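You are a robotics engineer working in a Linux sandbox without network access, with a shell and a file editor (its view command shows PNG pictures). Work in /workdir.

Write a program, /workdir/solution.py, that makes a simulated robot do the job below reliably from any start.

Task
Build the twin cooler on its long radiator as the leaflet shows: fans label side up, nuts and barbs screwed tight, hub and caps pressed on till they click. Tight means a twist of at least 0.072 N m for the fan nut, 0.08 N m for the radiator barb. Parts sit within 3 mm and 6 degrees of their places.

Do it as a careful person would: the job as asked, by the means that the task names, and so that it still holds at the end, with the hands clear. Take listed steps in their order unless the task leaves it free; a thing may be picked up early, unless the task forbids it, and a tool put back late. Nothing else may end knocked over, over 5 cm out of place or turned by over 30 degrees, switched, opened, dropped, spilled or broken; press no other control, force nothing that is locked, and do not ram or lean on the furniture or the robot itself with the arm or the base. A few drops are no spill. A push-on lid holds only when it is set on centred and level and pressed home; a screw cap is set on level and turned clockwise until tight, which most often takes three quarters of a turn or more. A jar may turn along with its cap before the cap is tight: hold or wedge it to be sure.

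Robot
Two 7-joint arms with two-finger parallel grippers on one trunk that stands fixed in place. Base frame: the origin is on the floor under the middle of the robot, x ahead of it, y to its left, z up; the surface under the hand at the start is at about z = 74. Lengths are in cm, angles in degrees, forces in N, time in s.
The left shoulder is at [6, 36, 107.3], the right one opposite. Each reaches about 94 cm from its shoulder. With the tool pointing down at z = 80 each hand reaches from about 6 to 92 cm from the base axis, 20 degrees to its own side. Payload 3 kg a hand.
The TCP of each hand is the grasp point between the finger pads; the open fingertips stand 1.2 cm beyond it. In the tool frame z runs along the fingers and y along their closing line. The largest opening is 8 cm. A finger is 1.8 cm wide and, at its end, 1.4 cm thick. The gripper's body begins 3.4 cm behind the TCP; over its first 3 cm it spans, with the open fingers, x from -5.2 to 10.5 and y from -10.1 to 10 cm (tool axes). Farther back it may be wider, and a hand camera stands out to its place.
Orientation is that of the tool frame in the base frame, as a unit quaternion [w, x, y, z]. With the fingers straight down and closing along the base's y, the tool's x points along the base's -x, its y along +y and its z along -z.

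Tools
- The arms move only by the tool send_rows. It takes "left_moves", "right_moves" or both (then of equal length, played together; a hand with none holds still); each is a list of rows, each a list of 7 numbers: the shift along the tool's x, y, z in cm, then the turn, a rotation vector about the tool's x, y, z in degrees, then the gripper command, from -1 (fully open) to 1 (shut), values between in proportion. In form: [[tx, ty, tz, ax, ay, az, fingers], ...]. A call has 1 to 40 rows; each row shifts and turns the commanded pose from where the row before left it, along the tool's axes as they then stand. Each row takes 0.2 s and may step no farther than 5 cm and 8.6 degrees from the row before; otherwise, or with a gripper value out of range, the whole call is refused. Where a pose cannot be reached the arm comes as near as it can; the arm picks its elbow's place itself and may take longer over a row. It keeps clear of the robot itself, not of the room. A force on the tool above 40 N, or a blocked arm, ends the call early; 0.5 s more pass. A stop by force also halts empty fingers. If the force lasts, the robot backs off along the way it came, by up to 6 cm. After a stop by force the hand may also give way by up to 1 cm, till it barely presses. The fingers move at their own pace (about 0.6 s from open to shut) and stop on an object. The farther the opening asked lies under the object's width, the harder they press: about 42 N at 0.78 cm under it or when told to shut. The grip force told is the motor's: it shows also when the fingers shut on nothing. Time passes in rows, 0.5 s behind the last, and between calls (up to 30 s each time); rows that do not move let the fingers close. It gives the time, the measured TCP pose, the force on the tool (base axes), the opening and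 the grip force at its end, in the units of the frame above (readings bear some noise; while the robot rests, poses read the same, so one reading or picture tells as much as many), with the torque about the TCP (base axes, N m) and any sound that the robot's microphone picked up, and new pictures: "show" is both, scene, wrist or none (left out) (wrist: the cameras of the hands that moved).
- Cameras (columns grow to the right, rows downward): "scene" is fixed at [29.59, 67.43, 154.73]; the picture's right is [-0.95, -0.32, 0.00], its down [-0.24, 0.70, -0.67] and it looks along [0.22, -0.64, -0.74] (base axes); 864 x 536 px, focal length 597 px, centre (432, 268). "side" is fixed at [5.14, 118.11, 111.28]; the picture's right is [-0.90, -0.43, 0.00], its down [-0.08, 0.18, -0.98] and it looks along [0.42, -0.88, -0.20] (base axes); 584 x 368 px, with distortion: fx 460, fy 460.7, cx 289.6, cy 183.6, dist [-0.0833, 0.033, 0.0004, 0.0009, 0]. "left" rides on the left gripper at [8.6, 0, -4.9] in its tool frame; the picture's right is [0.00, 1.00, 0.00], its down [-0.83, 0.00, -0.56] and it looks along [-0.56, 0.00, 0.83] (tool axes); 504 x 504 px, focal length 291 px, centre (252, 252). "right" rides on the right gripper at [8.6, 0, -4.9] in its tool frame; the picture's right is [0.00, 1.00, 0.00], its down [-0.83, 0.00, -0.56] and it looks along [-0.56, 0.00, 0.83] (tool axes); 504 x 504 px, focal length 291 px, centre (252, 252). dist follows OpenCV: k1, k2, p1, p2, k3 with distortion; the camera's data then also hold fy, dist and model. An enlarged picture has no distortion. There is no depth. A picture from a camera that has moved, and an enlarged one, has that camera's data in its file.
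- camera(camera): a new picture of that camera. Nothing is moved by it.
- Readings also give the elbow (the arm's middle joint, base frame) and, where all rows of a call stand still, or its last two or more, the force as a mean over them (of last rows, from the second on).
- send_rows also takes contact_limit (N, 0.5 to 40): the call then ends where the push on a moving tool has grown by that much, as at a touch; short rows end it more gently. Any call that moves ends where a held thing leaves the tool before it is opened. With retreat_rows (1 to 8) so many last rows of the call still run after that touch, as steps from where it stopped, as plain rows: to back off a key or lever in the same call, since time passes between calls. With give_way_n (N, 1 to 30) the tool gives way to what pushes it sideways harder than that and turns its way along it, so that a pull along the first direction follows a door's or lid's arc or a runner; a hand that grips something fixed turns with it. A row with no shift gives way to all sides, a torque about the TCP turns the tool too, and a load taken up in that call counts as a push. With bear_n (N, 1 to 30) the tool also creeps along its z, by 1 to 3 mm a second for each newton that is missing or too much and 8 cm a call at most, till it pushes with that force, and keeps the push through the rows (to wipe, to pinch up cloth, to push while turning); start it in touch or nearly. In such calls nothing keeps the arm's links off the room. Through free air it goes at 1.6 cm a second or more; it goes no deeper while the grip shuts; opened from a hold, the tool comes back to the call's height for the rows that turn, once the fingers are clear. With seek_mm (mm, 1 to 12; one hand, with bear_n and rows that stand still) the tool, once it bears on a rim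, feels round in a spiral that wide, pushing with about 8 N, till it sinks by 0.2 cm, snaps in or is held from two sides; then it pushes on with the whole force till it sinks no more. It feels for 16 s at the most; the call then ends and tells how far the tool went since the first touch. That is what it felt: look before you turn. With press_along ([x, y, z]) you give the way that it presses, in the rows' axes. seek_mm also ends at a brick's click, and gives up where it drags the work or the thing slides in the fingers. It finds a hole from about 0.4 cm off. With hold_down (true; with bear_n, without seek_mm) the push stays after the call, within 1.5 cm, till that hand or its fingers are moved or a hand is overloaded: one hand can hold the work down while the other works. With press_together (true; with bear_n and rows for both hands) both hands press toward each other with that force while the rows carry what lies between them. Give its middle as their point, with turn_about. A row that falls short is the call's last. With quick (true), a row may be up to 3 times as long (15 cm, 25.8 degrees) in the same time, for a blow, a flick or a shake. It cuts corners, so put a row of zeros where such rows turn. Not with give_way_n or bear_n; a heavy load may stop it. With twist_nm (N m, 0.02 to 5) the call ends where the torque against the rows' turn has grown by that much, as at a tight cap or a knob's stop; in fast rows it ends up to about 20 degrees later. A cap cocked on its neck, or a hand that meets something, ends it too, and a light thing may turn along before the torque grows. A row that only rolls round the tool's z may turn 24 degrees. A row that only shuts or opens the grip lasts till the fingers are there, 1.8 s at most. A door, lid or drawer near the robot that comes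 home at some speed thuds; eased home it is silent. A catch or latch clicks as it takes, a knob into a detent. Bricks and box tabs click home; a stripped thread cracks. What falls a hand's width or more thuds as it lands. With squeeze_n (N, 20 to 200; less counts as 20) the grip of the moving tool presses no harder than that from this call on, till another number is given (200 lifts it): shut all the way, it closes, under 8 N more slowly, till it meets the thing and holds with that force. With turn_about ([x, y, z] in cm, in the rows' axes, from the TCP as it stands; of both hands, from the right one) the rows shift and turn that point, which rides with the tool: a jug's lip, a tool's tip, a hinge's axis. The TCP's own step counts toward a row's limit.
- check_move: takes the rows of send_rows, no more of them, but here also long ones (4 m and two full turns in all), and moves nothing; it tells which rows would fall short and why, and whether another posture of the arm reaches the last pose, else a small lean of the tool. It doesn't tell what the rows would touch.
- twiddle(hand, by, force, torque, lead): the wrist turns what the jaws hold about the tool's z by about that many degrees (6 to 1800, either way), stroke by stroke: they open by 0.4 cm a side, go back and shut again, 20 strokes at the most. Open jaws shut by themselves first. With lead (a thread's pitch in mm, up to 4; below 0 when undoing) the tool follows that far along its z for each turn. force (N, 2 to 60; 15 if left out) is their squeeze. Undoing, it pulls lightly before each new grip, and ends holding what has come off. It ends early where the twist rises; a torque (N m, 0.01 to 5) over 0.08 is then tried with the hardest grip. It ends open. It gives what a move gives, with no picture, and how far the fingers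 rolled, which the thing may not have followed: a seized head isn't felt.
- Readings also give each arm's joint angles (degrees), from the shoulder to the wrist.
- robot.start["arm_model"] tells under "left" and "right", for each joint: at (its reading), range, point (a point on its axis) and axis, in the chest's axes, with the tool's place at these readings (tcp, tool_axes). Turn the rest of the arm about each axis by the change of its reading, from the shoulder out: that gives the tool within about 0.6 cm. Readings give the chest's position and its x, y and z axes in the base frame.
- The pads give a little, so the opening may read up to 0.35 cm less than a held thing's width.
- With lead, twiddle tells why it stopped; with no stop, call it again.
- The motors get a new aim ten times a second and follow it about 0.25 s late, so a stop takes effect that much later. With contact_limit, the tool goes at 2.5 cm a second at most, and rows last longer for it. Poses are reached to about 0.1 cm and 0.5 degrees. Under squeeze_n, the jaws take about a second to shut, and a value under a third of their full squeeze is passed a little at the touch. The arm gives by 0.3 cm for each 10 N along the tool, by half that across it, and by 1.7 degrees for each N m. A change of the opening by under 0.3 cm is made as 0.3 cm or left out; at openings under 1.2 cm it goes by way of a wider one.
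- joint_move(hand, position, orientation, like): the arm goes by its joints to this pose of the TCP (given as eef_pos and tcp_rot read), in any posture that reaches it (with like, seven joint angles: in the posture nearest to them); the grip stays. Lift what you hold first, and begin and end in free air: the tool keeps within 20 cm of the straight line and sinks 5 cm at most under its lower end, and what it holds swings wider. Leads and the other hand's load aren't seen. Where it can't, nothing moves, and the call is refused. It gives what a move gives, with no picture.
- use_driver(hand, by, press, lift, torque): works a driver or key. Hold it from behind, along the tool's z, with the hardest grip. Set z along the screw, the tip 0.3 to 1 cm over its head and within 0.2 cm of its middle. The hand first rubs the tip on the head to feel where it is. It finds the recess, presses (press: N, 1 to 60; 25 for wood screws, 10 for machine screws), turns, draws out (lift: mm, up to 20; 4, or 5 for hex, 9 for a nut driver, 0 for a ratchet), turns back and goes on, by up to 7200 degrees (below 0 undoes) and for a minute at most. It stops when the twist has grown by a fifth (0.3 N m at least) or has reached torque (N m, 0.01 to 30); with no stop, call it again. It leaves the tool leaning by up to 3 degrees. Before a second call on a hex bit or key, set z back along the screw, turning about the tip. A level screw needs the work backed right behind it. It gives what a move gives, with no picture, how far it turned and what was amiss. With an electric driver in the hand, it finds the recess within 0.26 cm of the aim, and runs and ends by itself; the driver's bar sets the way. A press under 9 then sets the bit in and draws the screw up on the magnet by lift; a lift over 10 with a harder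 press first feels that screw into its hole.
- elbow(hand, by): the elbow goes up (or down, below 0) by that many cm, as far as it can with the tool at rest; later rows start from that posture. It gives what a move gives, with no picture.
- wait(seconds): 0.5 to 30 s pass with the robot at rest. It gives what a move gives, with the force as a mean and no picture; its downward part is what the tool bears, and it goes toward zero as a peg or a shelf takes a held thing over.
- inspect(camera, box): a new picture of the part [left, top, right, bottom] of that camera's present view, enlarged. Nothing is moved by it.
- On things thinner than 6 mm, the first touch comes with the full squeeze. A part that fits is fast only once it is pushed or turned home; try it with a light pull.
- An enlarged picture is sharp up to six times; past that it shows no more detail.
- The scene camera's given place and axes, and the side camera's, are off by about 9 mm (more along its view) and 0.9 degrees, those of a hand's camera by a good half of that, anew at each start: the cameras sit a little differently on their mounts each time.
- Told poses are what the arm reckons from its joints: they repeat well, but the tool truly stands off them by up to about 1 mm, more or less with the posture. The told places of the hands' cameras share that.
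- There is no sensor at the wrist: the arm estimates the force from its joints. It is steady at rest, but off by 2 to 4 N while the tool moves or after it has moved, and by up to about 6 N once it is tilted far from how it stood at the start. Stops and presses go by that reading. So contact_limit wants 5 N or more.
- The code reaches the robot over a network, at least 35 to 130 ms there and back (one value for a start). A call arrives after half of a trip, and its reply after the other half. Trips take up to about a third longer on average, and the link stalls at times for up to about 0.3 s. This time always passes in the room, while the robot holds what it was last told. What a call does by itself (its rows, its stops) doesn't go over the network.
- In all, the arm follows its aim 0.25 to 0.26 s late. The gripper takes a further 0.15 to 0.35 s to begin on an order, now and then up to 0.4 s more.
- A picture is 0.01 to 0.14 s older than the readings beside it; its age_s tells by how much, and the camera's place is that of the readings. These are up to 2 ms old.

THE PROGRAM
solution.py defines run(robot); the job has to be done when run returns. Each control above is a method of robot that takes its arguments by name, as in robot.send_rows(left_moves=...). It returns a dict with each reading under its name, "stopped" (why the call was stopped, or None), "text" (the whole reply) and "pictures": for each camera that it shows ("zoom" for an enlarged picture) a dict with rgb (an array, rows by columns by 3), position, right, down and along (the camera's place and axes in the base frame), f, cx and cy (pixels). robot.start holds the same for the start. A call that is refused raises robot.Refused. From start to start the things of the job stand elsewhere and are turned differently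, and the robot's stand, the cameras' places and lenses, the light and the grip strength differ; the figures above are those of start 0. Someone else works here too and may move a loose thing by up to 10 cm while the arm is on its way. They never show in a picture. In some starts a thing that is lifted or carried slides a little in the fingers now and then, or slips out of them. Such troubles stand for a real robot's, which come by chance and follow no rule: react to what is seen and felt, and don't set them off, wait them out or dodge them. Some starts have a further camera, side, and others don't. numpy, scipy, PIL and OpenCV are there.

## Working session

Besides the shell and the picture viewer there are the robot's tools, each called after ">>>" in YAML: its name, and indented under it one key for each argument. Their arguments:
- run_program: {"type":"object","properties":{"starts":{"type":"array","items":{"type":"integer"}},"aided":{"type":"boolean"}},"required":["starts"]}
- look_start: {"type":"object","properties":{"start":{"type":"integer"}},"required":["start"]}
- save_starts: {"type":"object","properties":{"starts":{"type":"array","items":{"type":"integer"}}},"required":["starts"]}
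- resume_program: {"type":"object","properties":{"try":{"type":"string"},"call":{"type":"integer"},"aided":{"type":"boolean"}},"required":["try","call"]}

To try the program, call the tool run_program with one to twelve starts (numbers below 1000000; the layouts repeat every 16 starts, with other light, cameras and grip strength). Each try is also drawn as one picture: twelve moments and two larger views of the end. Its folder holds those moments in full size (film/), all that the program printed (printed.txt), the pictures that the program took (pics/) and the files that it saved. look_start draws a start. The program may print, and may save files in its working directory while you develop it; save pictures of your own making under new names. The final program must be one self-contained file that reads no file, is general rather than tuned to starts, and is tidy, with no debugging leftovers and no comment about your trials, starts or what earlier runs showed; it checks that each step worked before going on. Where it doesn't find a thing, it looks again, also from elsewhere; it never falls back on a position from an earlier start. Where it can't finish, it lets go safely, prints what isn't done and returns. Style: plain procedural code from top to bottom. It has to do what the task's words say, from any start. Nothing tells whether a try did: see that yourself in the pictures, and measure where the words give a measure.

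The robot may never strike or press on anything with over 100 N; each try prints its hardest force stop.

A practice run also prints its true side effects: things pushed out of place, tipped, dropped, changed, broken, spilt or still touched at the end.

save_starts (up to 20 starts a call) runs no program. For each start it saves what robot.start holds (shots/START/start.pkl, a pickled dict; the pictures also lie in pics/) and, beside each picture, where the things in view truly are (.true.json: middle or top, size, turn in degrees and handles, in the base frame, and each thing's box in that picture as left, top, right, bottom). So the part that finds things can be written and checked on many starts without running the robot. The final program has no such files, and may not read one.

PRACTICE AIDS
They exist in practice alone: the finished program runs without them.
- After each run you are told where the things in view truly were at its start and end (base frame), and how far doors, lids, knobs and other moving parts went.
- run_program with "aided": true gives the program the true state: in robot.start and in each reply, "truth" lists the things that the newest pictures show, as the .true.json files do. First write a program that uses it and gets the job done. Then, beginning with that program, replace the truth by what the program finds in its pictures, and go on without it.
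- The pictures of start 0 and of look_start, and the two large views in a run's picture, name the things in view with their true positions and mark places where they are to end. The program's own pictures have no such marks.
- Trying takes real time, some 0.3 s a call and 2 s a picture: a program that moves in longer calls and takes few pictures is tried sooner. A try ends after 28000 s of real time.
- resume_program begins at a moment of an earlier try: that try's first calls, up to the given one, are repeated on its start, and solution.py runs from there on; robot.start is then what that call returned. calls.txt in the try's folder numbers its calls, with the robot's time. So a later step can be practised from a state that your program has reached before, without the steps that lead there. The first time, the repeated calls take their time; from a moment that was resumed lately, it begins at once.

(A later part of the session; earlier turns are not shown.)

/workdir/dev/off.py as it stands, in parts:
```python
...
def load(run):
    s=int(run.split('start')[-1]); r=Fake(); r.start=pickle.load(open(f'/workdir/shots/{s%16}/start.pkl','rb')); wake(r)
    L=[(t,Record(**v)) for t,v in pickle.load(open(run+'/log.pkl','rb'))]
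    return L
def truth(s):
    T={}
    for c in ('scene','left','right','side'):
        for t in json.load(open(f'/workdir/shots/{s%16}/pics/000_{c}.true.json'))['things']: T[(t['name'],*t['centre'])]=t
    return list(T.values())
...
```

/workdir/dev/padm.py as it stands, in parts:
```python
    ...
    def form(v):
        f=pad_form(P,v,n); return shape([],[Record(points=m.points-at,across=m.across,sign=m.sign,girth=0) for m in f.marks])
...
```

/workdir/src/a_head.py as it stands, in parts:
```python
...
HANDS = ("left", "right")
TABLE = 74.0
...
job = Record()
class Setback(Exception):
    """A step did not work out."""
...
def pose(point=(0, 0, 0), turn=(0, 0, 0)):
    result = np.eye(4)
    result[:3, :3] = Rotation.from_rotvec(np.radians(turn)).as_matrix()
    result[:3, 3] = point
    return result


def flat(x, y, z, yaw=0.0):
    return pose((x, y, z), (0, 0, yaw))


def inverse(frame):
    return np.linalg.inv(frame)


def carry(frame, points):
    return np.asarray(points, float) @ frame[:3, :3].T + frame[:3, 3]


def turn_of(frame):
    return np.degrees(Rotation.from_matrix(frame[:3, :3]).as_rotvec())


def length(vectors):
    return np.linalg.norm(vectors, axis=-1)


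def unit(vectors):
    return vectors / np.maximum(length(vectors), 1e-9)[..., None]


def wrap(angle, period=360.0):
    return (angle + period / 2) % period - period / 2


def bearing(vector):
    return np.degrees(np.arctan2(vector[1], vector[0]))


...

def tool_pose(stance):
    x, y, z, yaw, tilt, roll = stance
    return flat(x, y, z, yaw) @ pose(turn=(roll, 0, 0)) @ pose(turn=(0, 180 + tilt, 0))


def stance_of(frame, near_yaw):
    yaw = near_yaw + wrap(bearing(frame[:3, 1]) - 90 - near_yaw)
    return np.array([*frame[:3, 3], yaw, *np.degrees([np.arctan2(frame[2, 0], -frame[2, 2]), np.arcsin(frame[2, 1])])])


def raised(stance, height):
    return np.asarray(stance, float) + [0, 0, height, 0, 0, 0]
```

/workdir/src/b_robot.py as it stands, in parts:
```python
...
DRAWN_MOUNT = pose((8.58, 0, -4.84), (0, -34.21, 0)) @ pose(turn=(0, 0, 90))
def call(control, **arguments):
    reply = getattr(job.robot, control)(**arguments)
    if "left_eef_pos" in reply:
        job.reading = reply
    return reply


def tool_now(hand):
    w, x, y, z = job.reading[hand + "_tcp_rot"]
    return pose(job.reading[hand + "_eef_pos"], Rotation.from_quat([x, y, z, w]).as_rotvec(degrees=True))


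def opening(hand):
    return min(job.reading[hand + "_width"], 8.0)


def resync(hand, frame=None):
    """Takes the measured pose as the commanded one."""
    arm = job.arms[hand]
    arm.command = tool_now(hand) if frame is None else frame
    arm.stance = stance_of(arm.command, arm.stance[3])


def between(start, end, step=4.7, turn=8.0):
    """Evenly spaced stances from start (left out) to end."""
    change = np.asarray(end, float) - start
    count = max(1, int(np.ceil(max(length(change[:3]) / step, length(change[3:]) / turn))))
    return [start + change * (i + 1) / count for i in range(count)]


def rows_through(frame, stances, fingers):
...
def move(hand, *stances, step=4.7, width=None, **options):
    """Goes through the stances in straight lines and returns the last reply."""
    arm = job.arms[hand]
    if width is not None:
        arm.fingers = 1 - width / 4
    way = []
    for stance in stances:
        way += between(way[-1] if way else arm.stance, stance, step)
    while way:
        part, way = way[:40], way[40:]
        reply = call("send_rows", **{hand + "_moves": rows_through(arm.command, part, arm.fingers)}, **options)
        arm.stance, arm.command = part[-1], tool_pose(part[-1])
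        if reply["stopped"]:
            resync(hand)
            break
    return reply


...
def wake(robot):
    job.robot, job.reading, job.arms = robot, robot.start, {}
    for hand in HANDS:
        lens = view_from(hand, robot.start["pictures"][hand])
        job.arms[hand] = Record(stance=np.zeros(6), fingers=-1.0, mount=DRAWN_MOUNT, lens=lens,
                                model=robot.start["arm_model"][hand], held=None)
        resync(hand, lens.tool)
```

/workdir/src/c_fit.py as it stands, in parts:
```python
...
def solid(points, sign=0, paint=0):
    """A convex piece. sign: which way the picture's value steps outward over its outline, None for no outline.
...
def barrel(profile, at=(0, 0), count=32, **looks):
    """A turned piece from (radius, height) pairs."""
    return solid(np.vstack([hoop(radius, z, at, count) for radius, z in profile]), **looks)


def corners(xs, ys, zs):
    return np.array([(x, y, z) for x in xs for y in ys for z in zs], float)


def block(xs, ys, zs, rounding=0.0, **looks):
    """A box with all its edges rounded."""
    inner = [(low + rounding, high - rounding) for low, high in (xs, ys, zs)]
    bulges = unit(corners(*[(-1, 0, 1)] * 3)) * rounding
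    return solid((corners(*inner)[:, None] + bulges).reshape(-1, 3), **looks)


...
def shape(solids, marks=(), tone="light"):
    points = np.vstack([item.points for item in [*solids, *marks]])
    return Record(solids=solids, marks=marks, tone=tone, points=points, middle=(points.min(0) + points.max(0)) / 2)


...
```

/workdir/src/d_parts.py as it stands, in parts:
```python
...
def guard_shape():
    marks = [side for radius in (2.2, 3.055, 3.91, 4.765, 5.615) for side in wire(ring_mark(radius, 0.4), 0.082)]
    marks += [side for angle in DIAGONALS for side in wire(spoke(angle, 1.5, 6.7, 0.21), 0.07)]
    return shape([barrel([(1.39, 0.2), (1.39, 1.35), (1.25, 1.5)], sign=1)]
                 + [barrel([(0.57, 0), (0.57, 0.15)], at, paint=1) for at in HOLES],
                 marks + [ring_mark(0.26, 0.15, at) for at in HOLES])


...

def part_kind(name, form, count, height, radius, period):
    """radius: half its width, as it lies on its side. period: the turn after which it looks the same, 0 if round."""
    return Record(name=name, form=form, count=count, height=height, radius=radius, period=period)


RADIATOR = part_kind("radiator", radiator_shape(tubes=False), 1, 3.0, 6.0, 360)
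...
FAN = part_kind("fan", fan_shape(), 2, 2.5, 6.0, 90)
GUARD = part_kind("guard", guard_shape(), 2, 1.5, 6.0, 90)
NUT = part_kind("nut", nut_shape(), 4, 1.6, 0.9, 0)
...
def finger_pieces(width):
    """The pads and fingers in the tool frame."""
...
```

```bash
cd /workdir; python3 -c "
import pickle
s=pickle.load(open('shots/0/start.pkl','rb')); print([k for k in s]); m=s['arm_model']; print(m.keys())
for h in ('left','right'):
  print({k:v for k,v in m[h].items() if k!='joints'})
  for j in m[h].get('joints',[]): print(j)
for i in range(16):
  s=pickle.load(open(f'shots/{i}/start.pkl','rb')); print(s['chest position'],s['left_joint angles'],s['right_joint angles'],s['left_eef_pos'],s['right_eef_pos'])
"
```

```text
['stopped', 'text', 'time', 'left_eef_pos', 'left_tcp_rot', 'left_ft_force', 'left_wrist_torque', 'left_width', 'left_gripper_force', 'left_joint angles', 'left_elbow', 'right_eef_pos', 'right_tcp_rot', 'right_ft_force', 'right_wrist_torque', 'right_width', 'right_gripper_force', 'right_joint angles', 'right_elbow', 'chest position', 'chest axes', 'pictures', 'arm_model']
dict_keys(['left', 'right'])
{'at': [29.1, -3.26, 6.11, 127.48, 0.42, 55.77, 35.02], 'range': [[-164.0, 164.0], [-99.0, 99.0], [-164.0, 164.0], [6.0, 174.0], [-164.0, 164.0], [-33.0, 179.0], [-209.0, 119.0]], 'point': [[6.0, 36.0, 0.0], [6.0, 36.0, 0.0], [4.43, 36.88, 31.55], [11.16, 32.12, 32.02], [40.94, 11.22, 17.23], [40.94, 11.22, 17.23], [48.15, 6.18, 6.53]], 'axis': [[0.0, 0.0, -1.0], [0.4863, 0.8738, 0.0], [0.0498, -0.0277, -0.9984], [0.5765, 0.8171, 0.0061], [-0.6775, 0.4738, 0.5626], [0.5731, 0.8195, 0.0], [0.0001, -0.0001, 1.0]], 'slides': [False, False, False, False, False, False, False], 'tcp': [48.15, 6.18, -3.47], 'tool_axes': [[-1.0, -0.001, 0.0001], [-0.001, 1.0, 0.0001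], [-0.0001, 0.0001, -1.0]]}
{'at': [0.71, -28.9, 3.47, 152.39, 2.05, 56.49, 2.59], 'range': [[-164.0, 164.0], [-99.0, 99.0], [-164.0, 164.0], [6.0, 174.0], [-164.0, 164.0], [-33.0, 179.0], [-209.0, 119.0]], 'point': [[6.0, -36.0, 0.0], [6.0, -36.0, 0.0], [-9.27, -36.19, 27.66], [-2.07, -35.6, 31.64], [34.45, -33.62, 17.32], [34.45, -33.62, 17.32], [43.24, -33.22, 6.62]], 'axis': [[0.0, 0.0, 1.0], [-0.0125, 0.9999, 0.0], [-0.4833, -0.006, 0.8754], [-0.0655, 0.9974, -0.0293], [0.8329, 0.0385, -0.5521], [-0.0457, 0.999, 0.0006], [-0.0001, 0.0006, -1.0]], 'slides': [False, False, False, False, False, False, False], 'tcp': [43.24, -33.21, -3.38], 'tool_axes': [[-1.0, -0.0005, 0.0001], [-0.0005, 1.0, 0.0006], [-0.0001, 0.0006, -1.0]]}
[0.0, 0.01, 107.3] [29.1, -3.3, 6.1, 127.5, 0.4, 55.8, 35.0] [0.7, -28.9, 3.5, 152.4, 2.1, 56.5, 2.6] [48.14, 6.18, 103.83] [43.24, -33.22, 103.94]
[0.01, 0.0, 107.3] [30.6, -1.8, 5.3, 127.4, 0.2, 54.4, 35.8] [-14.1, -28.5, -0.3, 144.4, -0.1, 64.1, -14.3] [48.22, 5.49, 102.78] [43.91, -45.74, 108.93]
[-0.01, 0.01, 107.3] [28.0, 10.1, 6.5, 110.8, -1.3, 59.2, 35.1] [1.6, -52.6, 0.7, 159.7, 0.6, 72.9, 1.9] [55.32, 2.48, 103.7] [33.87, -34.84, 109.01]
[0.0, -0.01, 107.29] [15.9, 21.8, 5.5, 97.5, -2.3, 60.8, 22.2] [6.0, -25.4, 4.2, 156.6, 2.4, 48.8, 8.2] [67.49, 12.82, 101.34] [42.49, -29.51, 99.6]
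[-0.01, -0.01, 107.29] [11.9, 16.7, 5.6, 106.6, -1.9, 56.8, 18.4] [1.8, -5.9, 0.2, 127.6, 0.0, 58.4, 1.9] [65.67, 17.71, 100.39] [56.77, -34.24, 105.78]
[0.01, 0.0, 107.3] [34.7, 5.7, 6.6, 118.8, -0.8, 55.5, 41.8] [-13.1, -35.0, 1.3, 159.0, 0.9, 56.0, -12.7] [48.48, -1.18, 102.29] [39.16, -42.93, 102.56]
[-0.02, 0.0, 107.31] [20.9, 4.8, 6.4, 121.8, -0.8, 53.6, 27.6] [3.2, -25.6, 4.3, 158.5, 2.5, 47.1, 5.4] [55.21, 10.78, 101.16] [42.05, -31.38, 98.57]
[0.0, 0.02, 107.3] [35.7, 14.1, 4.3, 111.9, -1.3, 54.0, 40.6] [-18.5, -40.7, -0.4, 152.8, -0.3, 68.0, -18.7] [52.47, -2.58, 99.32] [37.34, -46.75, 109.17]
[0.01, 0.01, 107.3] [33.1, 10.2, 4.6, 103.6, -0.9, 66.3, 37.9] [5.1, -51.4, -13.5, 161.3, -11.2, 69.7, 0.5] [54.46, -0.92, 108.36] [34.17, -40.81, 106.8]
[-0.0, 0.01, 107.3] [27.7, -4.0, 7.1, 128.2, 0.6, 55.8, 34.5] [-3.3, -19.5, 0.3, 145.2, 0.1, 54.4, -3.1] [48.02, 6.73, 103.87] [47.98, -38.2, 103.48]
[-0.0, -0.01, 107.31] [18.7, 8.0, 4.7, 112.6, -0.8, 59.4, 23.8] [3.4, -22.4, 4.6, 145.9, 2.1, 56.4, 6.5] [59.84, 12.92, 104.3] [46.6, -30.15, 104.58]
[-0.0, 0.0, 107.3] [12.3, 2.2, 5.6, 123.9, -0.3, 53.9, 18.1] [5.2, -0.3, 0.7, 129.1, 0.0, 51.1, 5.8] [57.56, 19.45, 101.92] [57.76, -30.64, 100.65]
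[0.02, 0.0, 107.31] [32.6, 7.2, 6.7, 109.8, -0.9, 63.1, 39.6] [-32.7, -27.1, 0.3, 149.4, 0.1, 57.7, -32.5] [51.76, -1.06, 106.89] [38.63, -56.68, 104.9]
[-0.0, -0.01, 107.31] [18.2, 18.5, 5.3, 104.2, -2.0, 57.4, 24.3] [1.5, -0.2, 1.3, 120.5, 0.0, 59.7, 2.8] [64.36, 11.22, 100.21] [60.17, -33.34, 105.99]
[0.01, -0.0, 107.3] [27.6, 0.3, 8.6, 128.5, 0.0, 51.2, 36.2] [-8.2, -10.7, 0.6, 138.3, 0.1, 52.5, -7.6] [48.24, 5.16, 100.51] [52.04, -42.12, 102.28]
[0.03, -0.0, 107.3] [32.2, -17.0, 7.9, 133.5, 2.5, 63.4, 38.6] [-8.0, -15.4, 0.5, 137.6, 0.2, 57.8, -7.6] [40.57, 6.31, 109.35] [50.88, -41.9, 105.78]
```

```bash
cd /workdir; python3 - <<'E'
s=open('src/b_robot.py').read()
s=s.replace('''    """Goes through the stances in straight lines and returns the last reply."""''','''    """Goes through the stances in straight lines. Returns the last reply; "arrived" tells whether it got there."""''')
s=s.replace('''        if reply["stopped"]:
            resync(hand)
            break
''','''        miss = inverse(arm.command) @ tool_now(hand)
        reply["arrived"] = not reply["stopped"] and "short" not in reply["text"] \\
            and length(miss[:3, 3]) < 1.2 and length(turn_of(miss)) < 4
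        if not reply["arrived"]:
            resync(hand)
            break
''')
s=s.replace('''        job.arms[hand] = Record(stance=np.zeros(6), fingers=-1.0, mount=DRAWN_MOUNT, lens=lens,
                                model=robot.start["arm_model"][hand], held=None)
''','''        model = Record(**{name: np.array(value) for name, value in robot.start["arm_model"][hand].items()})
        job.arms[hand] = Record(stance=np.zeros(6), fingers=-1.0, mount=DRAWN_MOUNT, lens=lens, model=model, held=None)
''')
s=s.replace('''    job.robot, job.reading, job.arms = robot, robot.start, {}
''','''    job.robot, job.reading, job.arms = robot, robot.start, {}
    job.chest = np.array(robot.start["chest position"])
''')
open('src/b_robot.py','w').write(s)
s=open('src/a_head.py').read()
s=s.replace('''def tool_pose(stance):
    x, y, z, yaw, tilt, roll = stance
    return flat(x, y, z, yaw) @ pose(turn=(roll, 0, 0)) @ pose(turn=(0, 180 + tilt, 0))
''','''def tool_pose(stance):
    """The pose of a stance, or the poses of an array of them."""
    stance = np.asarray(stance, float)
    result = np.tile(np.eye(4), (*stance.shape[:-1], 1, 1))
    result[..., :3, :3] = Rotation.from_euler("ZXY", stance[..., [3, 5, 4]] + [0, 0, 180], degrees=True).as_matrix()
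    result[..., :3, 3] = stance[..., :3]
    return result
''')
open('src/a_head.py','w').write(s)
E
cat > src/e_room.py <<'E'
# ---------------------------------------------------------------- reach and clearance

CELL = 0.2
GRID_ORIGIN, GRID_SIZE = np.array([-20.0, -110.0]), (750, 1000)


def skin(piece, spacing):
    """Points spread over the surface of a convex piece."""
    points = [piece.points]
    for a, b, c in piece.points[ConvexHull(piece.points).simplices]:
        count = int(max(length(np.array([a - b, b - c, c - a]))) / spacing) + 1
        u, v = np.nonzero(np.tri(count + 1)[::-1])
        points.append(a + np.outer(u, b - a) / count + np.outer(v, c - a) / count)
    points = np.vstack(points)
    return points[np.unique(np.round(points / (0.7 * spacing)), axis=0, return_index=True)[1]]


FINGER_POINTS = np.vstack([skin(piece, 0.3) for piece in finger_pieces(0.2)])
BODY_POINTS = np.vstack([skin(piece, 1.0) for piece in (
    solid(np.vstack([corners((-2.0, 2.0), (-10.2, 10.2), (-3.4,)), corners((-2.9, 2.9), (-10.3, 10.3), (-6, -11))])),
    block((-5.2, -2.5), (-4, 4), (-8.2, -4.4)),
    solid([(x, y, z) for x, z in ((9.4, -4.8), (10.7, -6.8), (7.3, -6.2), (8.6, -8.5), (2, -11), (2, -8)) for y in (-2.3, 2.3)]),
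    block((-3.5, 3.5), (-9, 9), (-16, -11)),
    barrel([(4.5, -10.7), (5.0, -16), (5.5, -26)], count=16))])
BALL = unit(corners(*[(-1, -0.4, 0.4, 1)] * 3))


def arm_chain(hand, angles):
    """For rows of joint angles: the joints' points and axes, and the tool's rotation and point."""
    model = job.arms[hand].model
    turn, shift, points, axes = Rotation.identity(len(angles)), np.zeros((len(angles), 3)), [], []
    for point, axis, change in zip(model.point, model.axis, np.radians(angles - model.at).T):
        points.append(turn.apply(point) + shift)
        axes.append(turn.apply(unit(axis)))
        joint = Rotation.from_rotvec(axes[-1] * change[:, None])
        turn, shift = joint * turn, joint.apply(shift - points[-1]) + points[-1]
    return (np.stack(points, 1) + job.chest, np.stack(axes, 1),
            turn * Rotation.from_matrix(model.tool_axes.T), turn.apply(model.tcp) + shift + job.chest)


def middle_yaw(hand, point):
    """The yaw at which the last joint is in the middle of its range."""
    shoulder = job.arms[hand].model.point[0] + job.chest
    return bearing((np.asarray(point)[..., :2] - shoulder[:2]).T) + (-45 if hand == "left" else 45)


def unwound(hand, stance):
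    stance = np.array(stance, float)
    middle = middle_yaw(hand, stance)
    stance[..., 3] = middle + wrap(stance[..., 3] - middle)
    return stance


def postures(hand, stances):
    """How awkward the stances are with the elbow up (infinite if out of reach), and the joints' points."""
    model, side = job.arms[hand].model, -1 if hand == "left" else 1
    goals, swing = tool_pose(stances), middle_yaw(hand, stances) - 45 * side
    angles = np.tile([0.0, 10, 0, 110, 0, 60, 0], (len(stances), 1))
    angles[:, 0], angles[:, 6] = side * swing, side * (swing - stances[:, 3])
    low, high = (model.range + [7, -7]).T
    low[2:4], high[2] = (0, 42), 0
    for _ in range(12):
        points, axes, turn, tcp = arm_chain(hand, angles)
        miss = np.hstack([(goals[:, :3, 3] - tcp) / 30, (Rotation.from_matrix(goals[:, :3, :3]) * turn.inv()).as_rotvec()])
        rates = np.concatenate([np.cross(axes, tcp[:, None] - points) / 30, axes], 2) * (high > low)[:, None]
        change = np.linalg.solve(rates @ rates.transpose(0, 2, 1) + 0.003 * np.eye(7), rates @ miss[..., None])[..., 0]
        angles = np.clip(angles + np.clip(np.degrees(change), -30, 30), low, high)
    strain = np.maximum(0, 1 - np.minimum(angles - low, high - angles) / 25)[:, [1, 3, 4, 5, 6]].sum(1)
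    strain += np.maximum(0, 1 - np.abs(angles[:, 5]) / 25) + np.abs(angles[:, 4]) / 120
    return np.where(length(miss) < 0.004, strain, np.inf), points


def place_of(part):
    return job.radiator @ part.seat if part.seat is not None else part.frame


def cells(points):
    index = np.round((points[..., :2] - GRID_ORIGIN) / CELL).astype(int)
    return np.clip(index[..., 0], 0, GRID_SIZE[0] - 1), np.clip(index[..., 1], 0, GRID_SIZE[1] - 1)


def pile(heights, piece, frame):
    """Raises a height map to the top of a convex piece."""
    points = carry(frame, piece.points)
    rows, columns = cells(points)
    mask = np.zeros((np.ptp(rows) + 1, np.ptp(columns) + 1), np.uint8)
    cv2.fillConvexPoly(mask, cv2.convexHull(np.column_stack([columns - columns.min(), rows - rows.min()]).astype(np.int32)), 1)
    index = np.argwhere(mask) + [rows.min(), columns.min()]
    planes = piece.planes @ inverse(frame)
    planes = planes[planes[:, 2] > 0.2]
    tops = -((index * CELL + GRID_ORIGIN) @ planes[:, :2].T + planes[:, 3]) / planes[:, 2]
    heights[tuple(index.T)] = np.maximum(heights[tuple(index.T)], tops.min(1, initial=points[:, 2].max()))


def widened(heights, by):
    size = 2 * round(by / CELL) + 1
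    return cv2.dilate(heights, cv2.getStructuringElement(cv2.MORPH_ELLIPSE, (size, size)))


def ground(but=None):
    """The heights of all that is known to stand on the table, as they are and with two margins round them."""
    heights = np.full(GRID_SIZE, TABLE, np.float32)
    things = [(RADIATOR.bulk, job.radiator)] + [(part.kind.bulk, place_of(part)) for part in job.parts
                                               if part is not but and place_of(part) is not None]
    for pieces, frame in things + job.fixtures:
        for piece in pieces:
            pile(heights, piece, frame)
    return Record(bare=heights, near=widened(heights, 0.2), wide=widened(heights, 0.8))


def headroom(heights, frames, points):
    """For each pose, the least height of its points over a height map."""
    points = points @ frames[:, :3, :3].transpose(0, 2, 1) + frames[:, None, :3, 3]
    return (points[..., 2] - heights[cells(points)]).min(1)


def spread_fingers(width):
    return FINGER_POINTS + np.outer(np.sign(FINGER_POINTS[:, 1]), (0, width / 2 - 0.1, 0))


def strain(hand, stances, width, floor, gap=0.02, load=None):
    """How awkward each stance is; infinite where it is out of reach or the arm would touch something.

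    gap: the least height of the fingers, and of the load (points in the tool frame), over what is under them."""
    stances = np.asarray(stances, float)
    costs = np.full(len(stances), np.inf)
    for first in range(0, len(stances), 100):
        frames = tool_pose(stances[first:first + 100])
        free = headroom(floor.wide, frames, BODY_POINTS) > 0.35
        free &= headroom(floor.near, frames, spread_fingers(width)) > gap
        if load is not None:
            free &= headroom(floor.wide, frames, load) > gap
        chosen = first + np.flatnonzero(free)
        if len(chosen):
            awkward, joints = postures(hand, stances[chosen])
            links = joints[:, 4, None] + np.array([0, 0.25, 0.5, 1])[:, None] * (joints[:, 3] - joints[:, 4])[:, None]
            links = (links[:, :, None] + 7 * BALL).reshape(len(chosen), -1, 3)
            costs[chosen] = np.where((links[..., 2] > floor.wide[cells(links)]).all(1), awkward, np.inf)
    return costs


def load_of(hand):
    part = job.arms[hand].held
    return None if part is None else carry(part.grip, part.kind.hull)


def will_reach(hand, stances):
    arm, way = job.arms[hand], []
    for stance in stances:
        way += between(way[-1] if way else arm.stance, stance, 12, 20)
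    text = call("check_move", **{hand + "_moves": rows_through(arm.command, way[:40], arm.fingers)})["text"]
    return "would fall short" not in text


def routes(hand, goal):
    """Ways from the hand's stance to another, the plainest first."""
    start = job.arms[hand].stance
    yield [goal]
    for height in (86, 90, 96, 104, 112):
        over_start, over_goal = (raised(stance, max(0, height - stance[2])) for stance in (start, goal))
        yield [over_start, over_goal, goal]
        for x in (48, 36):
            pivot = np.array([x, np.clip((start[1] + goal[1]) / 2, -30, 30), height, 0, 0, 0])
            yield [over_start, pivot + start * [0, 0, 0, 1, 0.5, 0], pivot + goal * [0, 0, 0, 1, 0.5, 0], over_goal, goal]


def travel(hand, goal, width=None):
    """Takes the hand through free air to a stance, once the other one is out of the way."""
    for other in HANDS:
        if other != hand and not job.arms[other].parked:
            park(other)
    job.arms[hand].parked = False
    go_round(hand, goal, width)


def go_round(hand, goal, width):
    arm, floor = job.arms[hand], ground()
    for route in routes(hand, goal):
        way = np.array([stance for start, end in zip([arm.stance] + route, route) for stance in between(start, end, 1.5, 5)])
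        rising = np.cumprod(length((way - arm.stance)[:, [0, 1, 3, 4, 5]]) < 0.01) * (way[:, 2] >= arm.stance[2])
        costs = strain(hand, way[rising == 0], max(opening(hand), width or 0), floor, 0.6, load_of(hand))
        if np.isfinite(costs).all() and will_reach(hand, route):
            if not move(hand, *route, width=width)["arrived"]:
                move(hand, raised(arm.stance, 3), contact_limit=10)
                raise Setback(f"the {hand} hand was stopped on its way")
            return
    raise Setback(f"there is no free way for the {hand} hand")


def park(hand):
    go_round(hand, np.array([26, 44 if hand == "left" else -36, 110, 0, 0, 0.0]), None)
    job.arms[hand].parked = True


E
python3 - <<'E'
s=open('/workdir/src/d_parts.py').read()
s=s.replace('''def part_kind(name, form, count, height, radius, period):
    """radius: half its width, as it lies on its side. period: the turn after which it looks the same, 0 if round."""
    return Record(name=name, form=form, count=count, height=height, radius=radius, period=period)
''','''def part_kind(name, form, count, height, radius, period, more=()):
    """radius: half its width, as it lies on its side. period: the turn after which it looks the same, 0 if round.

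    more: pieces that take up room but hide nothing."""
    bulk = [*form.solids, *more]
    return Record(name=name, form=form, count=count, height=height, radius=radius, period=period, bulk=bulk,
                  hull=solid(np.vstack([piece.points for piece in bulk])).points)
''')
s=s.replace('''guard_shape(), 2, 1.5, 6.0, 90)''','''guard_shape(), 2, 1.5, 6.0, 90, [barrel([(5.7, 0.3), (5.7, 0.49)])])''')
open('/workdir/src/d_parts.py','w').write(s)
s=open('/workdir/src/b_robot.py').read()
s=s.replace("model=model, held=None)","model=model,\n                                held=None, parked=False)")
open('/workdir/src/b_robot.py','w').write(s)
E
cat > /tmp/t.py <<'E'
t0=__import__('time').time()
exec(open('dev/off.py').read()); print(time.time()-t0,len(FINGER_POINTS),len(BODY_POINTS))
L=load('runs/007_start0'); job.parts=[]; job.fixtures=[]; job.radiator=flat(65.5,-9.3,74,85)
for h in HANDS:
    p,a,t,tcp=arm_chain(h,job.arms[h].model.at[None]); print(tcp,stance_of(pose(tcp[0],t.as_rotvec(degrees=True)[0]),0))
t0=time.time(); fl=ground(); print(time.time()-t0)
st=np.array([[67,-9.8,94.6,0,25,0],[64.22,-6.36,95.8,0,25,0],[60,-3.8,95,-40,10,0],[60,-3.8,95,-240,10,0],[60,-3.8,95,-220,10,0],[60,-3.8,95,70,10,0],[60,-3.8,95,85,10,0],[45,0,75.4,0,47,0],[45,0,75.5,0,-31,0],[45,0,75.4,-90,47,0],[45,0,75.5,-90,-31,0],[45,0,75.4,-180,47,0],[45,0,75.5,-180,-31,0]])
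t0=time.time(); print(strain('left',st,3,fl),postures('left',st)[0],time.time()-t0)
st=np.array([[x,y,76,0,0,0] for x in range(20,100,5) for y in range(-70,71,10)],float)
for h in HANDS:
    t0=time.time(); c=postures(h,unwound(h,st))[0].reshape(16,15); print(time.time()-t0)
    for r,x in zip(c,range(20,100,5)): print(x,' '.join('  . ' if np.isinf(v) else '%4.1f'%v for v in r))
    break
E
python3 /tmp/t.py
```

```text
0.4577372074127197 2482 3522
[[ 48.15   6.19 103.83]] [ 48.15   6.19 103.83   0.06   0.01   0.01]
[[ 43.24 -33.2  103.92]] [ 43.24 -33.2  103.92   0.03   0.01   0.03]
0.00925135612487793
[ inf  inf 0.01  inf 0.31 0.5  1.1   inf  inf  inf 0.9   inf 0.18] [ inf  inf 0.01  inf 0.31 0.5  1.1  0.21  inf 0.23 0.9  0.96 0.18] 0.018146514892578125
0.03712034225463867
20   .    .    .   0.4  0.0  0.0  0.4  1.3   .    .    .    .    .    .   1.6
25   .    .    .   0.8  0.0  0.0  0.3  1.1  1.9   .    .    .    .    .   1.3
30   .    .    .    .   0.0  0.0  0.3  0.8  1.7   .    .    .    .   1.8  1.0
35   .    .    .    .   0.0  0.0  0.1  0.5  1.3  1.9   .    .   1.9  1.5  0.7
40   .    .    .    .   0.0  0.0  0.0  0.4  0.9  1.5  1.8  1.8  1.6  1.0  0.4
45   .    .    .    .   0.2  0.0  0.0  0.2  0.5  1.0  1.3  1.3  1.0  0.5  0.3
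50   .    .    .    .    .   0.0  0.0  0.0  0.3  0.5  0.7  0.7  0.5  0.3  0.1
55   .    .    .    .    .   0.0  0.0  0.0  0.1  0.3  0.4  0.4  0.3  0.1  0.0
60   .    .    .    .    .   0.6  0.0  0.0  0.0  0.1  0.2  0.2  0.1  0.0  0.0
65   .    .    .    .    .    .   0.0  0.0  0.0  0.0  0.0  0.0  0.0  0.0  0.0
70   .    .    .    .    .    .   1.0  0.0  0.0  0.0  0.0  0.0  0.0  0.0  0.0
75   .    .    .    .    .    .    .   0.6  0.0  0.0  0.0  0.0  0.0  0.0  0.3
80   .    .    .    .    .    .    .    .   0.8  0.0  0.0  0.0  0.0  0.6   . 
85   .    .    .    .    .    .    .    .    .    .   1.3  1.2   .    .    . 
90   .    .    .    .    .    .    .    .    .    .    .    .    .    .    . 
95   .    .    .    .    .    .    .    .    .    .    .    .    .    .    . 
```

```bash
cd /workdir; cat > /tmp/t.py <<'E'
exec(open('dev/off.py').read())
L=load('runs/007_start0')
src=open('src/e_room.py').read(); a=src.index('def postures'); b=src.index('def place_of')
exec(src[a:b].replace("return np.where(length(miss) < 0.004, strain, np.inf), points","return np.c_[angles,length(miss)*30]").replace('range(12)','range(40)'))
st=np.array([[45,0,75.5,0,-31,0],[35,30,76,0,0,0],[36,34,76,0,0,0],[30,30,76,0,0,0],[27,30,76,0,0,0],[40,30,76,0,0,0],[45,10,75.5,0,-31,0],[45,10,75.5,90,47,0],[85,36,76,0,0,0],[64.22,-6.36,95.8,0,25,0]],float)
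print(postures('left',st))
E
python3 /tmp/t.py
```

```text
[[  41.53   32.43    0.    126.74  -98.7    20.19  112.     12.85]
 [  11.7    14.68    0.    167.     -0.02   -5.09   11.72    4.06]
 [   3.82   14.97    0.    167.     -0.02   -4.62    3.84    3.16]
 [  14.05    8.64    0.    167.     -0.02   -8.36   14.07   15.11]
 [  15.99  -92.      0.    167.      0.01   72.14   15.97   47.  ]
 [  10.04   17.22    0.    162.41    0.07    0.36    9.97    0.  ]
 [  31.79   27.56    0.    135.25 -120.4    18.38  112.     19.78]
 [  24.59   28.89    0.    137.14  101.13   42.66   18.88    0.  ]
 [   0.01   73.77    0.     45.39   -0.01   60.84    0.01    0.  ]
 [  32.     61.05    0.     42.     13.27  102.54   32.47    4.14]]
```

```bash
cd /workdir; sed -i 's/    low\[2:4\], high\[2\] = (0, 42), 0/    low[2:4], high[2:4] = (0, 42), (0, 172.5)/' src/e_room.py; cat > /tmp/t.py <<'E'
exec(open('dev/off.py').read())
print({t['name'] for s in range(16) for t in truth(s)})
for s in range(16):
    T=truth(s); r=[t for t in T if 'long' in t['name']][0]
    print(s,r['centre'][:2],r['yaw'],[(t['centre'],t['size'],t['yaw'],t.get('tilt'),t.get('foot_top_z')) for t in T if 'leaf' in t['name']][:1])
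E
python3 /tmp/t.py; python3 -c "
import json; j=json.load(open('/workdir/shots/0/pics/000_scene.true.json')); print({k:v for k,v in j.items() if k!='things'})"
```

```text
{'stud cap', 'fan hub', 'fan nut', 'finger guard', 'fan shroud', 'radiator barb', 'radiator fan', 'long radiator'}
0 [65.5, -8.8] 85.0 []
1 [65.4, -13.6] -91.0 []
2 [49.5, -3.5] -90.0 []
3 [54.4, -2.8] -97.0 []
4 [64.9, -8.5] -90.0 []
5 [57.6, -14.2] -92.0 []
6 [52.0, -4.5] -90.0 []
7 [65.6, -20.6] -90.0 []
8 [54.5, -18.5] -90.0 []
9 [70.6, -3.2] 84.0 []
10 [57.3, -3.3] -95.0 []
11 [64.6, -2.4] -93.0 []
12 [61.1, -23.3] -88.0 []
13 [63.7, -2.8] -94.0 []
14 [63.2, -12.0] -100.0 []
15 [54.2, -4.4] -85.0 []
{'time_s': 0.0}
```

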